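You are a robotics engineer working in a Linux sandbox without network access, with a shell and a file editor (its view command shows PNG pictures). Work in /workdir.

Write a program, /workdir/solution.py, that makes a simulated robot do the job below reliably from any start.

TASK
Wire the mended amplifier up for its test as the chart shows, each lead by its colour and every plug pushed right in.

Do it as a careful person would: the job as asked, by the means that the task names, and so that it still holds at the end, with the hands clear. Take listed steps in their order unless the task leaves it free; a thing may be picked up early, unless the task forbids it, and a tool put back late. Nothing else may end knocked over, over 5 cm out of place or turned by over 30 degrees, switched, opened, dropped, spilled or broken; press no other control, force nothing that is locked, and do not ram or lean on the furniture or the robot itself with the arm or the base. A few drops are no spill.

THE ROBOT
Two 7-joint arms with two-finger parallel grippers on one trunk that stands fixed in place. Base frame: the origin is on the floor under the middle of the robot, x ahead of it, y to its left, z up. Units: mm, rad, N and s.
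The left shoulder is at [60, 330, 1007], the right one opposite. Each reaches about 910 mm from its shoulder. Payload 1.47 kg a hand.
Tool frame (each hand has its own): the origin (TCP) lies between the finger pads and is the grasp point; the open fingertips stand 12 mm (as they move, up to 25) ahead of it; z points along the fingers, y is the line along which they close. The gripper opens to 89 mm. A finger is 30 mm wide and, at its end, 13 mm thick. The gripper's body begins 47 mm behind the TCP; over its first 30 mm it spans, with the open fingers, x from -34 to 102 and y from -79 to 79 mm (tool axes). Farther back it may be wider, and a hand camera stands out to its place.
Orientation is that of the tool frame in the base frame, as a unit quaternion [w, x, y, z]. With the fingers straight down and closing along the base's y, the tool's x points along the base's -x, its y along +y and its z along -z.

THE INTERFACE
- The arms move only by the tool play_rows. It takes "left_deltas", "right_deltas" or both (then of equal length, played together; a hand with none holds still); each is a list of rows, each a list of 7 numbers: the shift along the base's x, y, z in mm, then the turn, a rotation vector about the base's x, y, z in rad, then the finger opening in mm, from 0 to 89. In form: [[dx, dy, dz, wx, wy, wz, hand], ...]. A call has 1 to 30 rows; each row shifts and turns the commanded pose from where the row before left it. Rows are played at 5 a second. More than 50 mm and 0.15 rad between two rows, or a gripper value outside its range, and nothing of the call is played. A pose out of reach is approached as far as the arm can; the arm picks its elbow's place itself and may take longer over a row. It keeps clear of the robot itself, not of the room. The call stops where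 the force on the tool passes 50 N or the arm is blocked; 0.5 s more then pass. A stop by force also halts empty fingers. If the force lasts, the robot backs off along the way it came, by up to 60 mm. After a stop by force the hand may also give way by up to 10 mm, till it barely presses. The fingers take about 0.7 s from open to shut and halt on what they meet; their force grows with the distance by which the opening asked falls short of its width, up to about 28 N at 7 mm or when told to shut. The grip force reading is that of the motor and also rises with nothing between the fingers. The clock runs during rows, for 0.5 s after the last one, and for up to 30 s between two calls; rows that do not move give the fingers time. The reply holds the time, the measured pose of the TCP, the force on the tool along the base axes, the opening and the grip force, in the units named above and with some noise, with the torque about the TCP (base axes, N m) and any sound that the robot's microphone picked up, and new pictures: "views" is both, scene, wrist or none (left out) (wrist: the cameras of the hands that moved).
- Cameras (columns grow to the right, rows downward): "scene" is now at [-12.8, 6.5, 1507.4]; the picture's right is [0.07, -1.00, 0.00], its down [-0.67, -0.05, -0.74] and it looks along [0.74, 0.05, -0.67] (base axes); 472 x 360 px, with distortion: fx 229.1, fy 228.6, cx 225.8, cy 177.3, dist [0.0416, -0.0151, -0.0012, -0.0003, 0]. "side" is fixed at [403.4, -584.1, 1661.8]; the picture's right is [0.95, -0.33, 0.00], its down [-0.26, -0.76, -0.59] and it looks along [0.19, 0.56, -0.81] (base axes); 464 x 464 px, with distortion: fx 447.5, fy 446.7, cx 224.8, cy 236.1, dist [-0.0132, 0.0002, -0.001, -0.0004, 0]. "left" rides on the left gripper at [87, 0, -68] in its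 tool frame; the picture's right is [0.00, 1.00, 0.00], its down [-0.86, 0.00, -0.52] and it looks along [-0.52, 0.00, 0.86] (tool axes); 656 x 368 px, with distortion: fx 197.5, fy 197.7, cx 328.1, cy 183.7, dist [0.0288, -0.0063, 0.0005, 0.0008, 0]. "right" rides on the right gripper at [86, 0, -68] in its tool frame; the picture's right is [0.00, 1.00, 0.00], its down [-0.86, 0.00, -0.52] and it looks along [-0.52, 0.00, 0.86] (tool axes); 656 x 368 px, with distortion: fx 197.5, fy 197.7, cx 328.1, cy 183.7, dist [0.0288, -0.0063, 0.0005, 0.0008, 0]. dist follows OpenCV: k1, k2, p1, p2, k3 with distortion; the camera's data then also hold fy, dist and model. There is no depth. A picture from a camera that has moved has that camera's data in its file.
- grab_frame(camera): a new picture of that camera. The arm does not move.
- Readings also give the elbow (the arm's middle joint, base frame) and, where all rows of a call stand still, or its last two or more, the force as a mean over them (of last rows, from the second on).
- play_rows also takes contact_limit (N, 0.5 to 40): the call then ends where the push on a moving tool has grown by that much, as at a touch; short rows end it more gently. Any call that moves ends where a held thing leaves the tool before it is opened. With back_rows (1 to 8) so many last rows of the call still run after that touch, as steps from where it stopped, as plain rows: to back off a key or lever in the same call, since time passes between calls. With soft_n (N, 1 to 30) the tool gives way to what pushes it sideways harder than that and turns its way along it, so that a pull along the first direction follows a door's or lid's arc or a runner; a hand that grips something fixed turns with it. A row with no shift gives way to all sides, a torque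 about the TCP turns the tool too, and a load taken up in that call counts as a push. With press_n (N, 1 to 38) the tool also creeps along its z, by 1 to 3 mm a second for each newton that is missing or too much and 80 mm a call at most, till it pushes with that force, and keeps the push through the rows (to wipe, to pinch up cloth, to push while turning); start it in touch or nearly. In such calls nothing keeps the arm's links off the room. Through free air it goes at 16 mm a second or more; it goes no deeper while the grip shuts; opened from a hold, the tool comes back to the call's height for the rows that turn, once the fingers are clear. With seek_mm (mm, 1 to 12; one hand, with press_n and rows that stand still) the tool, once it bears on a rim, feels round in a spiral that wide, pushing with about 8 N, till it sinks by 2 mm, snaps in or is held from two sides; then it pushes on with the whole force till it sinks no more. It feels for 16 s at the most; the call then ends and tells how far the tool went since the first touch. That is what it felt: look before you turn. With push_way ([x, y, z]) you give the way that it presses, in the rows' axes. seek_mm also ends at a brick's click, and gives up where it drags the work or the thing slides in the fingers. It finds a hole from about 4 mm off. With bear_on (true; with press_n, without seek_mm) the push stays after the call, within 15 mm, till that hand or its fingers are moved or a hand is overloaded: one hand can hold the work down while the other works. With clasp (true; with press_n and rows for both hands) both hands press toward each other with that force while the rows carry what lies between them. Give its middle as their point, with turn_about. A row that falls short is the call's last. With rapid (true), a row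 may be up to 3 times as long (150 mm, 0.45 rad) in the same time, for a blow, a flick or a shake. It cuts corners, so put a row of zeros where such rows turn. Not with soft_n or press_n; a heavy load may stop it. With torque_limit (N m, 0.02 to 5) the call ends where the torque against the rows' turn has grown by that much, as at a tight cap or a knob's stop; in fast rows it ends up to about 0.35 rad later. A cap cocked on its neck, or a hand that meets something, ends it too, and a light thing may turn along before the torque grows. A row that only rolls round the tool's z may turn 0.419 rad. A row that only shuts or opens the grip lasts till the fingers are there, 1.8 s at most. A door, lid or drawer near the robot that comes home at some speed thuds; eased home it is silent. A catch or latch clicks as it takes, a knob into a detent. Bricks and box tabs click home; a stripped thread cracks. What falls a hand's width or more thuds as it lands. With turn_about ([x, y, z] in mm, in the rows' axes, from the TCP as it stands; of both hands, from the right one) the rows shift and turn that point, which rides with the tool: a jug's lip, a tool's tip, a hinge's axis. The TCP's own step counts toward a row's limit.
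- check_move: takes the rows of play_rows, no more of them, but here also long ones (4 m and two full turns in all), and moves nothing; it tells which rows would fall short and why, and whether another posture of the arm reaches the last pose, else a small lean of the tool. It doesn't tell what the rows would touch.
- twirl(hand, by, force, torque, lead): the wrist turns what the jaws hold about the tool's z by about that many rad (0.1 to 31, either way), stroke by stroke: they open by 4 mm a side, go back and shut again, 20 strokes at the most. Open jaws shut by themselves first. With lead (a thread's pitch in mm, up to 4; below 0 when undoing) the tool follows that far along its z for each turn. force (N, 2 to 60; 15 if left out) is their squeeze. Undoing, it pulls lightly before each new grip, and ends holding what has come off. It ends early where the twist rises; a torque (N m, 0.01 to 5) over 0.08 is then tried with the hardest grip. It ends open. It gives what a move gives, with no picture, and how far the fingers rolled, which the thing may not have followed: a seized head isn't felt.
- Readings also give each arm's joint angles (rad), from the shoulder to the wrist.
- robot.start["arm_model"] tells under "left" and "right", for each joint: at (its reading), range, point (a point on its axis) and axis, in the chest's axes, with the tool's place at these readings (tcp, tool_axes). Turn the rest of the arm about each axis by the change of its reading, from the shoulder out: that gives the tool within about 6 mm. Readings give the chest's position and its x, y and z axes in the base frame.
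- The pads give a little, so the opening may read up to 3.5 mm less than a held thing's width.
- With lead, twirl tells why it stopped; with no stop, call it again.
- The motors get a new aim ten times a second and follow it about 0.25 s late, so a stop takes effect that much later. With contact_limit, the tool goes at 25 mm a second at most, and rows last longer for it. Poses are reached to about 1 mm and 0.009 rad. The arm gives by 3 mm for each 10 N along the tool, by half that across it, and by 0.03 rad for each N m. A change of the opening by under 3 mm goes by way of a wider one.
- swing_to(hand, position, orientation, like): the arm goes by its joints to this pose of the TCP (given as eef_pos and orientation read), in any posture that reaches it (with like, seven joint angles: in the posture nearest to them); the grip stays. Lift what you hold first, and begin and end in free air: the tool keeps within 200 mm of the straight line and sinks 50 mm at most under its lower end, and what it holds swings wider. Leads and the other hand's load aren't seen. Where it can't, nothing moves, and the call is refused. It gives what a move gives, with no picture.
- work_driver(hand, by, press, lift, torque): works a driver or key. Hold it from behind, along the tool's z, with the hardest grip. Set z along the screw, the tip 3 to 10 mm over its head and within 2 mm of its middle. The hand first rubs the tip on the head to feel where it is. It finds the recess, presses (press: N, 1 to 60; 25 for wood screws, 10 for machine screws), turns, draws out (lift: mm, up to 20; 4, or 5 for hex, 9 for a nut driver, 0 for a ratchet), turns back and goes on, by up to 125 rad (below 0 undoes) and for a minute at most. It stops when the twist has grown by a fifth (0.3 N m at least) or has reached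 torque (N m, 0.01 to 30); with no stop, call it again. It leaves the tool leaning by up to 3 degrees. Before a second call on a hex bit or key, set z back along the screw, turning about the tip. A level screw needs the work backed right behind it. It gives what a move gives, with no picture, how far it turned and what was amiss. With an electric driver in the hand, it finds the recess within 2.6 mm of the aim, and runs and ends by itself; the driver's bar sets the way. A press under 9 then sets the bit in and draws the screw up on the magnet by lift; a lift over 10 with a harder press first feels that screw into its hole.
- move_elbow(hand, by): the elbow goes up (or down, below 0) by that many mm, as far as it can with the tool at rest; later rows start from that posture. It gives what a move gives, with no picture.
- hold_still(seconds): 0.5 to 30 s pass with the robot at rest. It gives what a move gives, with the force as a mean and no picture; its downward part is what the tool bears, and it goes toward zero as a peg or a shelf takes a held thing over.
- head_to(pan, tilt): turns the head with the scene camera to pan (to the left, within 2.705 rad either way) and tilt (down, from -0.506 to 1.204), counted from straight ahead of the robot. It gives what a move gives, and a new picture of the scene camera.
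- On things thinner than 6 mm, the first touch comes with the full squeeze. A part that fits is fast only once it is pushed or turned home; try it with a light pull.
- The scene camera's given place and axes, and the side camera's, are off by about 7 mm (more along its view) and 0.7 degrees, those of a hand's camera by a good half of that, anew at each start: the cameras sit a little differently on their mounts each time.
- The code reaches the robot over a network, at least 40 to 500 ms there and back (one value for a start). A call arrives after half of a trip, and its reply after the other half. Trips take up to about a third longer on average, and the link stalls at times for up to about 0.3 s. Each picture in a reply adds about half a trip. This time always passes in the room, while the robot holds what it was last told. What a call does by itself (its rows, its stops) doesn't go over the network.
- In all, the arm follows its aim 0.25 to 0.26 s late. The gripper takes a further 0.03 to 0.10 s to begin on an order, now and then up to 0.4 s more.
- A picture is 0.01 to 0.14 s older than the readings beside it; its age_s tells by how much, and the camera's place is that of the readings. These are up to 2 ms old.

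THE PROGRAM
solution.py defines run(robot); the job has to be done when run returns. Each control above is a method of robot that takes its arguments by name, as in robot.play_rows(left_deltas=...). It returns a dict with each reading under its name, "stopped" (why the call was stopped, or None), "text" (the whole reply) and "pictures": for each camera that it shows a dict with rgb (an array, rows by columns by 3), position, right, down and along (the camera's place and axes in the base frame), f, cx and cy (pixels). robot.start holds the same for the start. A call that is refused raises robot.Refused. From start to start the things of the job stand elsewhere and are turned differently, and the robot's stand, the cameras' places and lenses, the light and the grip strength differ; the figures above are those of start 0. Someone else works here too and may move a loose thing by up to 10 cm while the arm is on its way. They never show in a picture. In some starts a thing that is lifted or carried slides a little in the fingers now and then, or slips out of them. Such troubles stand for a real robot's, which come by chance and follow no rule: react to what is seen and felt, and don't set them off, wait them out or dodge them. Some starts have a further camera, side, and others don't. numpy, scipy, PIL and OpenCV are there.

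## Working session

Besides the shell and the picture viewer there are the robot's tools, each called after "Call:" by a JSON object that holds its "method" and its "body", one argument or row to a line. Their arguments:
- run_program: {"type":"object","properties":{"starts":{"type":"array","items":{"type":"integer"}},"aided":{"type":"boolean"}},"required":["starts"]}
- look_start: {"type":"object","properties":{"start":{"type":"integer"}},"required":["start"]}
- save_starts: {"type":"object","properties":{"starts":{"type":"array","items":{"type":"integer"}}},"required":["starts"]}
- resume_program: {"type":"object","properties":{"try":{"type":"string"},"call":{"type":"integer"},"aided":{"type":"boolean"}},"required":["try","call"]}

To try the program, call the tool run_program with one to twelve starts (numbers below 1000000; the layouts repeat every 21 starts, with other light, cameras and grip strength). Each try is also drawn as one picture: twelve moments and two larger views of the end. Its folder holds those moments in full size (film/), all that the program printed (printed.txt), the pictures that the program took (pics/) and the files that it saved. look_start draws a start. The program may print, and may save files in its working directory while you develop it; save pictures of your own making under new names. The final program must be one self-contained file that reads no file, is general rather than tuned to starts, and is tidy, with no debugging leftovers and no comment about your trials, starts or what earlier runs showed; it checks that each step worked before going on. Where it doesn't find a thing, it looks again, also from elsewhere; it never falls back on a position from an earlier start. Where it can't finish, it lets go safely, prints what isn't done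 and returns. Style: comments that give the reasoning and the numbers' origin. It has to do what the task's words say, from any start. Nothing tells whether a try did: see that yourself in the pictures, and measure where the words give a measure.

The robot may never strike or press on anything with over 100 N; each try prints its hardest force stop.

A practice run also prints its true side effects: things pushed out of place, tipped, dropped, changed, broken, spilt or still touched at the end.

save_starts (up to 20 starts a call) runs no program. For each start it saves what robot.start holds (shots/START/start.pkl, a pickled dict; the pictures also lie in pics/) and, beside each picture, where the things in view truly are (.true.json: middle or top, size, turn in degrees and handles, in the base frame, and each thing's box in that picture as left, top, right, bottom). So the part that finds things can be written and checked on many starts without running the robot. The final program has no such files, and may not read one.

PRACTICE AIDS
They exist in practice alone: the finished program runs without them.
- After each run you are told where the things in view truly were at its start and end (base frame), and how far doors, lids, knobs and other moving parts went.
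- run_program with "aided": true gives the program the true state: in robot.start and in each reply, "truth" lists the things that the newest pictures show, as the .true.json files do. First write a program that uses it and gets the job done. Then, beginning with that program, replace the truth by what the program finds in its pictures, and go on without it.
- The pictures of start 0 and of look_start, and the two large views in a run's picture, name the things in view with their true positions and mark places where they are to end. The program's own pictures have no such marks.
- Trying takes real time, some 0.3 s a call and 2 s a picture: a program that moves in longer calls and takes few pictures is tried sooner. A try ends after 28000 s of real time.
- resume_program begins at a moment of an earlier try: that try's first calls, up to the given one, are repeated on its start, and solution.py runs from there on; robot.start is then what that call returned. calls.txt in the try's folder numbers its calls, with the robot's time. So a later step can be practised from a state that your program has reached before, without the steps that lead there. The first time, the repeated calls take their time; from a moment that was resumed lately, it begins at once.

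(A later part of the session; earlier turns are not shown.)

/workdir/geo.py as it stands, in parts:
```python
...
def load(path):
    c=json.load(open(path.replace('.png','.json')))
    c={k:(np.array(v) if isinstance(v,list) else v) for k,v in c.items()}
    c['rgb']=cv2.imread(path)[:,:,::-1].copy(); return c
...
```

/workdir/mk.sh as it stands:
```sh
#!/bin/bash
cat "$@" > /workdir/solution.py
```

View /workdir/v/a.png

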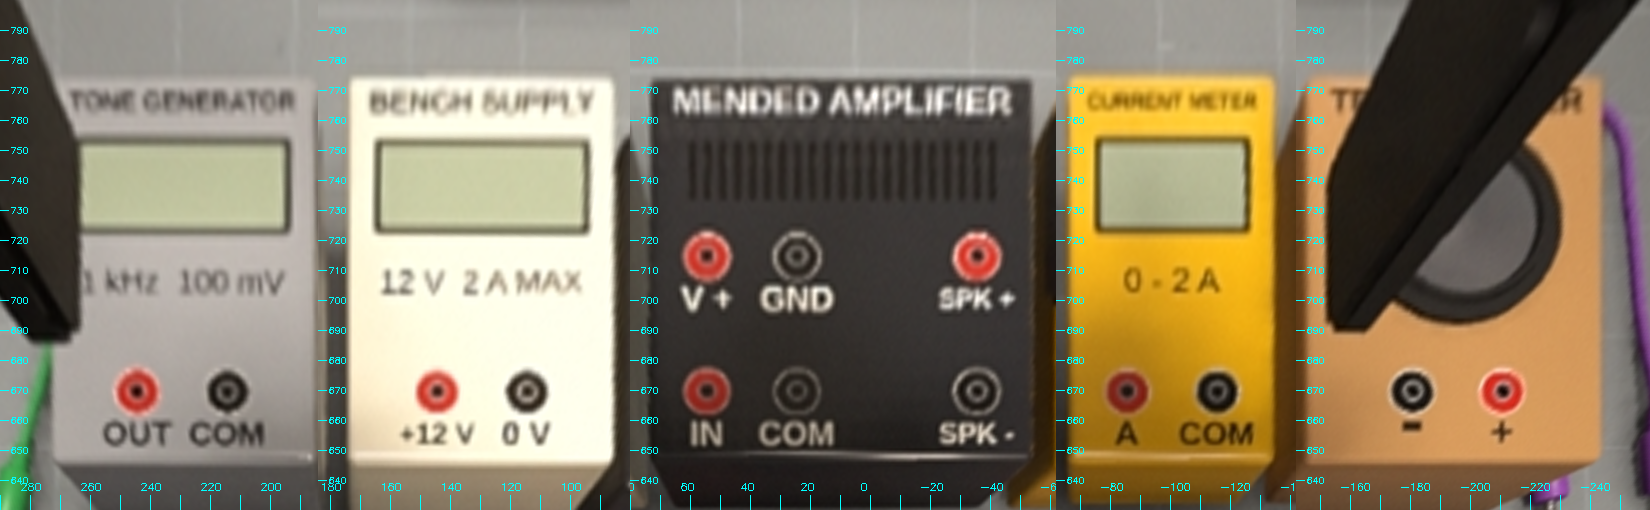

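```bash
cd /workdir; mkdir -p src; cat > src/a_base.py <<'E'
"""Wire the amplifier up for its test as the chart shows."""
import itertools

import cv2
import numpy as np
from scipy.optimize import least_squares
from scipy.spatial.transform import Rotation

HANDS = ("left", "right")
SIDE = {"left": 1.0, "right": -1.0}
UP = np.array([0.0, 0.0, 1.0])


class Trouble(Exception):
    """A step did not work out; the caller may try it again in another way."""


# ---------------------------------------------------------------- geometry

def vec(*values):
    return np.array(values, float)


def norm(v):
    return float(np.linalg.norm(v))


def turn(rotvec):
    return Rotation.from_rotvec(rotvec).as_matrix()


def turn_of(matrix):
    return Rotation.from_matrix(matrix).as_rotvec()


def about_z(degrees):
    return turn(UP * np.radians(degrees))


def heading(degrees):
    return about_z(degrees)[:, 0]


def bearing(v):
    return float(np.degrees(np.arctan2(v[1], v[0])))


def wrap(degrees):
    return (degrees + 180.0) % 360.0 - 180.0


def tool_axes(yaw, lean):
    """The hand's axes. With no lean the fingers point down and the camera looks along
    the heading `yaw`; a lean tips the fingers that way too, which lowers the camera."""
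    return about_z(yaw) @ turn([0.0, -np.radians(lean), 0.0]) @ np.diag([-1.0, 1.0, -1.0])


def box_corners(low, high):
    return np.array(list(itertools.product(*zip(low, high))), float)


def peak(scores):
    """Row and column of the highest score, refined by a parabola; None at the border."""
    i, j = np.unravel_index(np.argmax(scores), scores.shape)
    if not (0 < i < scores.shape[0] - 1 and 0 < j < scores.shape[1] - 1):
        return None

    def vertex(a, b, c):
        return 0.5 * (a - c) / min(a - 2 * b + c, -1e-9)

    return i + vertex(*scores[i - 1:i + 2, j]), j + vertex(*scores[i, j - 1:j + 2])


# ---------------------------------------------------------------- cameras

class View:
    """One picture of a hand camera, with the error of its mount taken out."""

    def __init__(self, picture, hand, pose, opening):
        self.hand, self.pose, self.opening = hand, pose, opening
        self.rgb = np.asarray(picture["rgb"], np.uint8)
        self.told_position = np.array(picture["position"], float)
        self.told_axes = np.array([picture[k] for k in ("right", "down", "along")], float).T
        self.focal = vec(picture["f"], picture.get("fy", picture["f"]))
        self.middle = vec(picture["cx"], picture["cy"])
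        self.lens = np.array(picture.get("dist", np.zeros(5)), float)
        self.mount(np.zeros(6))

    def mount(self, error):
        """Apply a mount error: shift (mm) and turn (mrad) in the camera's own axes."""
        self.position = self.told_position + self.told_axes @ error[:3]
        self.axes = self.told_axes @ turn(error[3:] * 1e-3)
        return self

    def pixels(self, points):
        """Where points show. What lies behind or far beside the camera lands off the picture."""
        p = (np.asarray(points, float) - self.position) @ self.axes
        depth = np.maximum(p[..., 2], np.hypot(p[..., 0], p[..., 1]) / 2.4 + 1e-6)
        x, y = p[..., 0] / depth, p[..., 1] / depth
        k1, k2, p1, p2, k3 = self.lens
        rr = x * x + y * y
        gain = 1 + rr * (k1 + rr * (k2 + rr * k3))
        u = x * gain + 2 * p1 * x * y + p2 * (rr + 2 * x * x)
        v = y * gain + 2 * p2 * x * y + p1 * (rr + 2 * y * y)
        return np.stack([u, v], -1) * self.focal + self.middle

    def rays(self, pixels):
        matrix = np.diag([*self.focal, 1.0])
        matrix[:2, 2] = self.middle
        flat = cv2.undistortPointsIter(np.asarray(pixels, float).reshape(-1, 1, 2), matrix, self.lens,
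                                       None, None, (cv2.TERM_CRITERIA_COUNT, 20, 0)).reshape(-1, 2)
        return np.c_[flat, np.ones(len(flat))] @ self.axes.T

    def at_height(self, pixels, z):
        rays = self.rays(pixels)
        return self.position + rays * ((z - self.position[2]) / rays[:, 2])[:, None]

    def mm_per_pixel(self, point):
        return float((point - self.position) @ self.axes[:, 2] / self.focal[0])

    def outline(self, points, mask=None):
        """Paint the convex outline of points into a mask of the picture's size."""
        mask = np.zeros(self.rgb.shape[:2], np.uint8) if mask is None else mask
        cv2.fillConvexPoly(mask, cv2.convexHull(np.round(self.pixels(points)).astype(np.int32)), 1)
        return mask

    def own_hand(self):
        """Mask of what the hand hides from its own camera."""
        position, axes = self.pose
        mask = np.zeros(self.rgb.shape[:2], np.uint8)
        for low, high in gripper_boxes(self.opening)[:-1]:
            self.outline(position + box_corners(low, high) @ axes.T, mask)
        return cv2.dilate(mask, np.ones((5, 5), np.uint8))

    def sample(self, points, image=None):
        """The picture (or a map made from it) at the places where a grid of points shows."""
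        uv = self.pixels(points).astype(np.float32)
        return cv2.remap(self.rgb if image is None else image, uv[..., 0], uv[..., 1], cv2.INTER_LINEAR)


def level_grid(middle, half_x, half_y, step, yaw=0.0):
    """Points of a level rectangle; rows run along the heading `yaw`, columns across it."""
    along, across = np.meshgrid(np.arange(-round(half_x / step), round(half_x / step) + 1) * step,
                                np.arange(-round(half_y / step), round(half_y / step) + 1) * step,
                                indexing="ij")
    return middle + along[..., None] * heading(yaw) + across[..., None] * heading(yaw + 90)


def gripper_boxes(opening):
    """The hand as boxes in its own frame: fingers, their links, the body and last the camera.
    The fingers ride on 55 mm links, so their tips go from 12 mm (open) to 25 mm ahead."""
    gap = opening / 2
    tip = -30 + np.sqrt(55.0 ** 2 - (gap - 9) ** 2)
    boxes = []
    for s in (-1, 1):
        boxes.append(((-15, s * gap, tip - 42), (15, s * (gap + 13), tip)))
        boxes.append(((-17, s * min(gap + 2, 12), -50), (17, s * (gap + 36), tip - 38)))
    return boxes + [((-24, -72, -100), (24, 72, -47)), ((-34, -52, -150), (34, 52, -62)),
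                    ((66, -19, -100), (102, 19, -60))]

E
cat > src/b_bench.py <<'E'

# ---------------------------------------------------------------- the instruments

# Measured in close pictures, in mm from the bench top under the middle of the amplifier's
# front row: back, left, up. Each instrument: its left side, its right side, its height.
CASES = {"generator": (263, 177, 48), "supply": (164, 76, 56), "amplifier": (64, -64, 42),
         "meter": (-75, -145, 38), "speaker": (-155, -255, 54)}
CASE_FRONT, CASE_BACK = -25, 105
# Each socket: its instrument, how far back and left it is, and whether its ring is red.
SOCKETS = {
    "generator OUT": ("generator", 0, 235, True), "generator COM": ("generator", 0, 205, False),
    "supply +12 V": ("supply", 0, 135, True), "supply 0 V": ("supply", 0, 105, False),
    "amplifier V+": ("amplifier", 45, 45, True), "amplifier GND": ("amplifier", 45, 15, False),
    "amplifier SPK+": ("amplifier", 45, -45, True), "amplifier IN": ("amplifier", 0, 45, True),
    "amplifier COM": ("amplifier", 0, 15, False), "amplifier SPK-": ("amplifier", 0, -45, False),
    "meter A": ("meter", 0, -95, True), "meter COM": ("meter", 0, -125, False),
    "speaker -": ("speaker", 0, -190, False), "speaker +": ("speaker", 0, -220, True)}
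LAYOUT = {name: vec(back, left, CASES[case][2]) for name, (case, back, left, _) in SOCKETS.items()}


def find_socket(view, guess, reach):
    """The pixel of the socket within `reach` mm of `guess`, or None.

    Seen from above, every socket shows two pale rings, 2.3 to 3.3 mm and 7 to 8 mm from its
    middle, on ground that is dark in green light whether the socket is red or black."""
    u, v = view.pixels(guess)
    ray = guess - view.position
    height, width = view.rgb.shape[:2]
    if not (10 < u < width - 10 and 10 < v < height - 10) or -ray[2] < 0.45 * norm(ray):
        return None
    step = 0.25
    radius = np.linalg.norm(level_grid(np.zeros(3), 8.5, 8.5, step), axis=-1)
    rings = (((radius > 2.3) & (radius < 3.3)) | ((radius > 7.0) & (radius < 8.1))).astype(np.float32)
    rings = cv2.GaussianBlur(rings, (0, 0), 0.7 * norm(ray) / view.focal[0] / step)
    grid = level_grid(guess, reach + 8.5, reach + 8.5, step)
    patch = view.sample(grid, view.rgb[..., 1].astype(np.float32))
    scores = cv2.matchTemplate(patch, rings, cv2.TM_CCOEFF_NORMED, mask=(radius < 7.9).astype(np.float32))
    scores = np.nan_to_num(scores, posinf=0.0, neginf=0.0)
    at = peak(scores)
    if at is None or scores.max() < 0.7:
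        return None
    return view.pixels(guess + vec(at[0] * step - reach, at[1] * step - reach, 0))


class Bench:
    """Where the instruments stand, and how each hand camera really sits on its mount."""

    def __init__(self):
        self.origin, self.yaw = None, 0.0
        self.mounts = {hand: np.zeros(6) for hand in HANDS}
        self.offsets = {name: np.zeros(3) for name in SOCKETS}
        self.sightings = []

    @property
    def top(self):
        return self.origin[2]

    def place(self, local):
        return self.origin + np.asarray(local, float) @ about_z(self.yaw).T

    def local(self, points):
        return (np.asarray(points, float) - self.origin) @ about_z(self.yaw)

    def socket(self, name):
        return self.place(LAYOUT[name]) + self.offsets[name]

    def recognise(self, view):
        """Find the row by its seven red sockets. Any two red spots, taken for two of them,
        fix its place, turn and height; the guess that explains the most spots wins."""
        rgb = view.rgb.astype(np.float32) + 8
        red = (rgb[..., 0] > 1.9 * np.maximum(rgb[..., 1], rgb[..., 2])).astype(np.uint8)
        _, _, stats, spots = cv2.connectedComponentsWithStats(red)
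        spots = spots[(stats[:, 4] >= 10) & (stats[:, 2:4].max(1) < 30)]
        if len(spots) < 5:
            return False
        rays = view.rays(spots)
        slopes = rays[:, :2] / -np.minimum(rays[:, 2:], -1e-3)
        reds = np.array([LAYOUT[name] for name in SOCKETS if SOCKETS[name][3]])
        best = (0.0, None, None)
        for a, b in itertools.combinations(reds, 2):
            for i, j in itertools.permutations(range(len(spots)), 2):
                drop = 300.0
                for _ in range(3):
                    span = slopes[i] * (drop - a[2]) - slopes[j] * (drop - b[2])
                    drop = a[2] + (drop - a[2]) * norm((a - b)[:2]) / max(norm(span), 1e-6)
                yaw = wrap(bearing(span) - bearing(a - b))
                if abs(yaw) > 45 or not 120 < drop < 600:
                    continue
                origin = view.position + vec(*slopes[i] * (drop - a[2]), a[2] - drop) - about_z(yaw) @ a
                shown = view.pixels(origin + reds @ about_z(yaw).T)
                misses = np.linalg.norm(shown[:, None] - spots, axis=-1).min(1)
                score = np.exp(-(misses / 4) ** 2).sum()
                if score > best[0]:
                    best = (score, origin, yaw)
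        if best[0] < 4.2:
            return False
        _, self.origin, self.yaw = best
        return True

    def sight(self, view, reach, names=SOCKETS):
        """Note the sockets that a picture shows; their number is returned."""
        view.mount(self.mounts[view.hand])
        found = {name: find_socket(view, self.socket(name), reach) for name in names}
        found = {name: pixel for name, pixel in found.items() if pixel is not None}
        if found:
            self.sightings.append((view, found))
        return len(found)

    def adjust(self):
        """Fit the row's place and both mounts to all sightings. Seen with the hand turned
        different ways, a mount's error shifts the sockets differently and so gives itself
        away. Weights: a sighting is good to 0.15 px; a mount is off by some 4 mm and 7 mrad."""
        names = list(SOCKETS)
        spread = np.r_[np.tile([4, 4, 4, 7, 7, 7], 2), np.full(3 * len(names), 1.0)]

        def adopt(x):
            self.origin, self.yaw = x[:3].copy(), x[3]
            self.mounts = dict(zip(HANDS, x[4:16].reshape(2, 6).copy()))
            self.offsets = dict(zip(names, x[16:].reshape(-1, 3).copy()))

        def misses(x):
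            adopt(x)
            axes = about_z(self.yaw)
            places = {name: self.origin + axes @ LAYOUT[name] + self.offsets[name] for name in names}
            errors = [(view.mount(self.mounts[view.hand]).pixels([places[name] for name in found])
                       - list(found.values())).ravel() / 0.15 for view, found in self.sightings]
            return np.concatenate(errors + [x[4:] / spread])

        first = np.r_[self.origin, self.yaw, *self.mounts.values(), *self.offsets.values()]
        fit = least_squares(misses, first, loss="soft_l1", f_scale=2.0, xtol=1e-5, ftol=1e-5)
        return 0.15 * float(np.median(np.abs(misses(fit.x)[:-len(spread)])))

E
cat > src/d_arm.py <<'E'

# ---------------------------------------------------------------- the arms

class Arm:
    """One arm. Its aim is kept as a place, a yaw and a lean (see tool_axes)."""

    def __init__(self, robot, hand):
        self.robot, self.hand, self.reply = robot, hand, robot.start
        self.shoulder = vec(60, 330 * SIDE[hand], 1007)
        self.grip = min(89.0, self.read("grip_width"))
        self.aim_here()

    def read(self, what):
        return self.reply[f"{self.hand}_{what}"]

    @property
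    def pose(self):
        w, x, y, z = self.read("orientation")
        return np.array(self.read("eef_pos"), float), Rotation.from_quat([x, y, z, w]).as_matrix()

    def aim_here(self):
        """Take the measured pose for the aim, as the robot does after a stop."""
        self.position, self.axes = self.pose
        yaw = bearing(self.axes[:, 1]) - 90
        self.lean = float(np.degrees(np.arctan2(self.axes[:, 2] @ heading(yaw), -self.axes[2, 2])))
        middle = self.free_yaw(self.position) + SIDE[self.hand] * np.degrees(self.read("joint angles")[6])
        self.yaw = middle + wrap(yaw - middle)

    def free_yaw(self, position):
        """The yaw at which the last joint is in the middle of its range: the camera then
        looks back at the shoulder. The hand can turn nearly half a turn from it either way."""
        return bearing(position - self.shoulder) + 180

    def rows_to(self, stops, step):
        """Rows through stops of (place, yaw, lean); None keeps the value."""
        rows, position, axes, yaw, lean = [], self.position, self.axes, self.yaw, self.lean
        for place, new_yaw, new_lean in stops:
            place = position if place is None else np.asarray(place, float)
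            new_lean = lean if new_lean is None else new_lean
            if new_yaw is None:
                new_yaw = yaw
            else:
                new_yaw = self.free_yaw(place) + wrap(new_yaw - self.free_yaw(place))
            count = int(max(1, np.ceil(norm(place - position) / step),
                            np.ceil(np.hypot(new_yaw - yaw, new_lean - lean) / 7.8)))
            for t in np.arange(1, count + 1) / count:
                new_axes = tool_axes(yaw + t * (new_yaw - yaw), lean + t * (new_lean - lean))
                rows.append([*(place - position) / count, *turn_of(new_axes @ axes.T), self.grip])
                axes = new_axes
            position, yaw, lean = place, new_yaw, new_lean
        return rows, (position, axes, yaw, lean)

    def play(self, rows, **options):
        rows = [[float(value) for value in row] for row in rows]
        self.reply = self.robot.play_rows(**{self.hand + "_deltas": rows}, **options)
        return self.reply

    def go(self, *stops, step=40.0, rest=0, **options):
        """Move through the stops; False if the arm was stopped or fell short."""
        rows, aim = self.rows_to(stops, step)
        rows += [[0, 0, 0, 0, 0, 0, self.grip]] * rest
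        for first in range(0, len(rows), 30):
            self.play(rows[first:first + 30], **options)
            if self.reply["stopped"]:
                self.aim_here()
                return False
        position, axes = self.pose
        if "out of reach" in self.reply["text"] and (
                norm(position - aim[0]) > 4 or norm(turn_of(axes @ aim[1].T)) > 0.03):
            self.aim_here()
            return False
        self.position, self.axes, self.yaw, self.lean = aim
        return True

    def picture(self):
        picture = self.robot.grab_frame(camera=self.hand)["pictures"][self.hand]
        return View(picture, self.hand, self.pose, self.read("grip_width"))

E
cat > src/dbg.py <<'E'

import pickle, time, os
np.set_printoptions(precision=1,suppress=True,linewidth=200)
class Spy:
    def __init__(s,robot,verbose=True):
        s.r=robot; s.start=robot.start; s.Refused=robot.Refused; s.log=[('start',{},robot.start)]; s.n=0; s.verbose=verbose; s.t0=time.time()
    def __getattr__(s,name):
        f=getattr(s.r,name)
        def g(**k):
            t=time.time(); o=f(**k); s.n+=1
            s.log.append((name,k,o))
            if s.verbose:
                extra=[l for l in o['text'].split('\n') if not l.startswith(('left_','right_','time_s','chest','head pan','left joints','right joints','taken'))]
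                opts={a:b for a,b in k.items() if not a.endswith('_deltas')}
                hs=[h for h in HANDS if h+'_deltas' in k or k.get('hand')==h]
                line=f"  #{s.n} {name[:5]} {opts if opts and name!='swing_to' else ''} real={time.time()-t:.1f}"
                if 'time_s' in o and name!='check_move':
                    line+=f" t={o['time_s']}"
                    for h in hs: line+=f" {h[0]} n={len(k.get(h+'_deltas',[]))} p={o[h+'_eef_pos']} F={o[h+'_force']} w={o[h+'_grip_width']} gf={o[h+'_grasp_force']} q={np.array(o[h+'_joint angles'])}"
                print(line, *( ['>>',extra] if extra else []))
            return o
        return g
    def save(s):
        pickle.dump(s.log,open('log.pkl','wb')); print('real time',round(time.time()-s.t0))
E
cat > e4.py <<'E'
def run(robot):
    robot=Spy(robot); arms={h:Arm(robot,h) for h in HANDS}; bench=Bench(); views=[]
    def park(a): a.go((vec(400,430*SIDE[a.hand],1000),a.free_yaw(vec(400,430*SIDE[a.hand],0)),0))
    def look(a,*stop):
        ok=a.go(*stop,rest=2); v=a.picture(); views.append(v); return v
    try:
        for h in HANDS:
            a=arms[h]; s=SIDE[h]
            if h=='left': arms['right'].go((vec(400,-430,1050),None,None))
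            v=look(a,(vec(580,100*s,930),20*s*0,0))
            if bench.origin is None: print('recognised',bench.recognise(v),bench.origin,bench.yaw)
            print(bench.sight(v,14),bench.adjust())
            for loc,yaw,lean,reach in [((-50,350*s,200),90*s,-5,14),((-70,110*s,130),180,-20,14),((-110,60*s,130),180,-80,12)]:
                v=look(a,(bench.place(loc),yaw,lean)); print(bench.sight(v,reach),bench.adjust())
            park(a)
        print('BENCH',bench.origin,bench.yaw,bench.mounts); print(np.array(list(bench.offsets.values())).T)
    finally:
        robot.save(); pickle.dump([dict(v.__dict__) for v in views],open('views.pkl','wb'))
E
./mk.sh src/a_base.py src/b_bench.py src/d_arm.py src/dbg.py e4.py
cat > t2.py <<'E'
exec(open('src/a_base.py').read()+open('src/b_bench.py').read()+open('src/d_arm.py').read())
import pickle,time
for s in range(6):
    d=pickle.load(open(f'shots/{s}/start.pkl','rb'))
    class R: start=d
    for h in HANDS:
        a=Arm(R,h); v=View(d['pictures'][h],h,a.pose,89); b=Bench(); t=time.time(); print(s,h,round(a.yaw),round(a.lean),b.recognise(v),b.origin,b.yaw,time.time()-t)
m=v.own_hand(); im=v.rgb.copy(); im[m>0,1]=120; cv2.imwrite('v/a.png',im[:,:,::-1])
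d=pickle.load(open(f'shots/9/start.pkl','rb'))
class R: start=d
print(Arm(R,'right').yaw)
E
python3 t2.py
```

```text
0 left 0 0 False None 0.0 0.19065403938293457
0 right 360 0 False None 0.0 0.035040855407714844
1 left 0 0 False None 0.0 0.12825489044189453
1 right 360 0 False None 0.0 0.07402682304382324
2 left 0 0 False None 0.0 0.1599597930908203
2 right 360 0 False None 0.0 0.16762161254882812
3 left 0 0 False None 0.0 0.06325292587280273
3 right 360 0 False None 0.0 0.003518342971801758
4 left 0 0 False None 0.0 0.14964509010314941
4 right 360 0 False None 0.0 0.07848167419433594
5 left 0 0 False None 0.0 0.09101629257202148
5 right 360 0 True [666.48249337   4.4714382  736.28158517] 0.12889838698288258 0.11056661605834961
0.0
```

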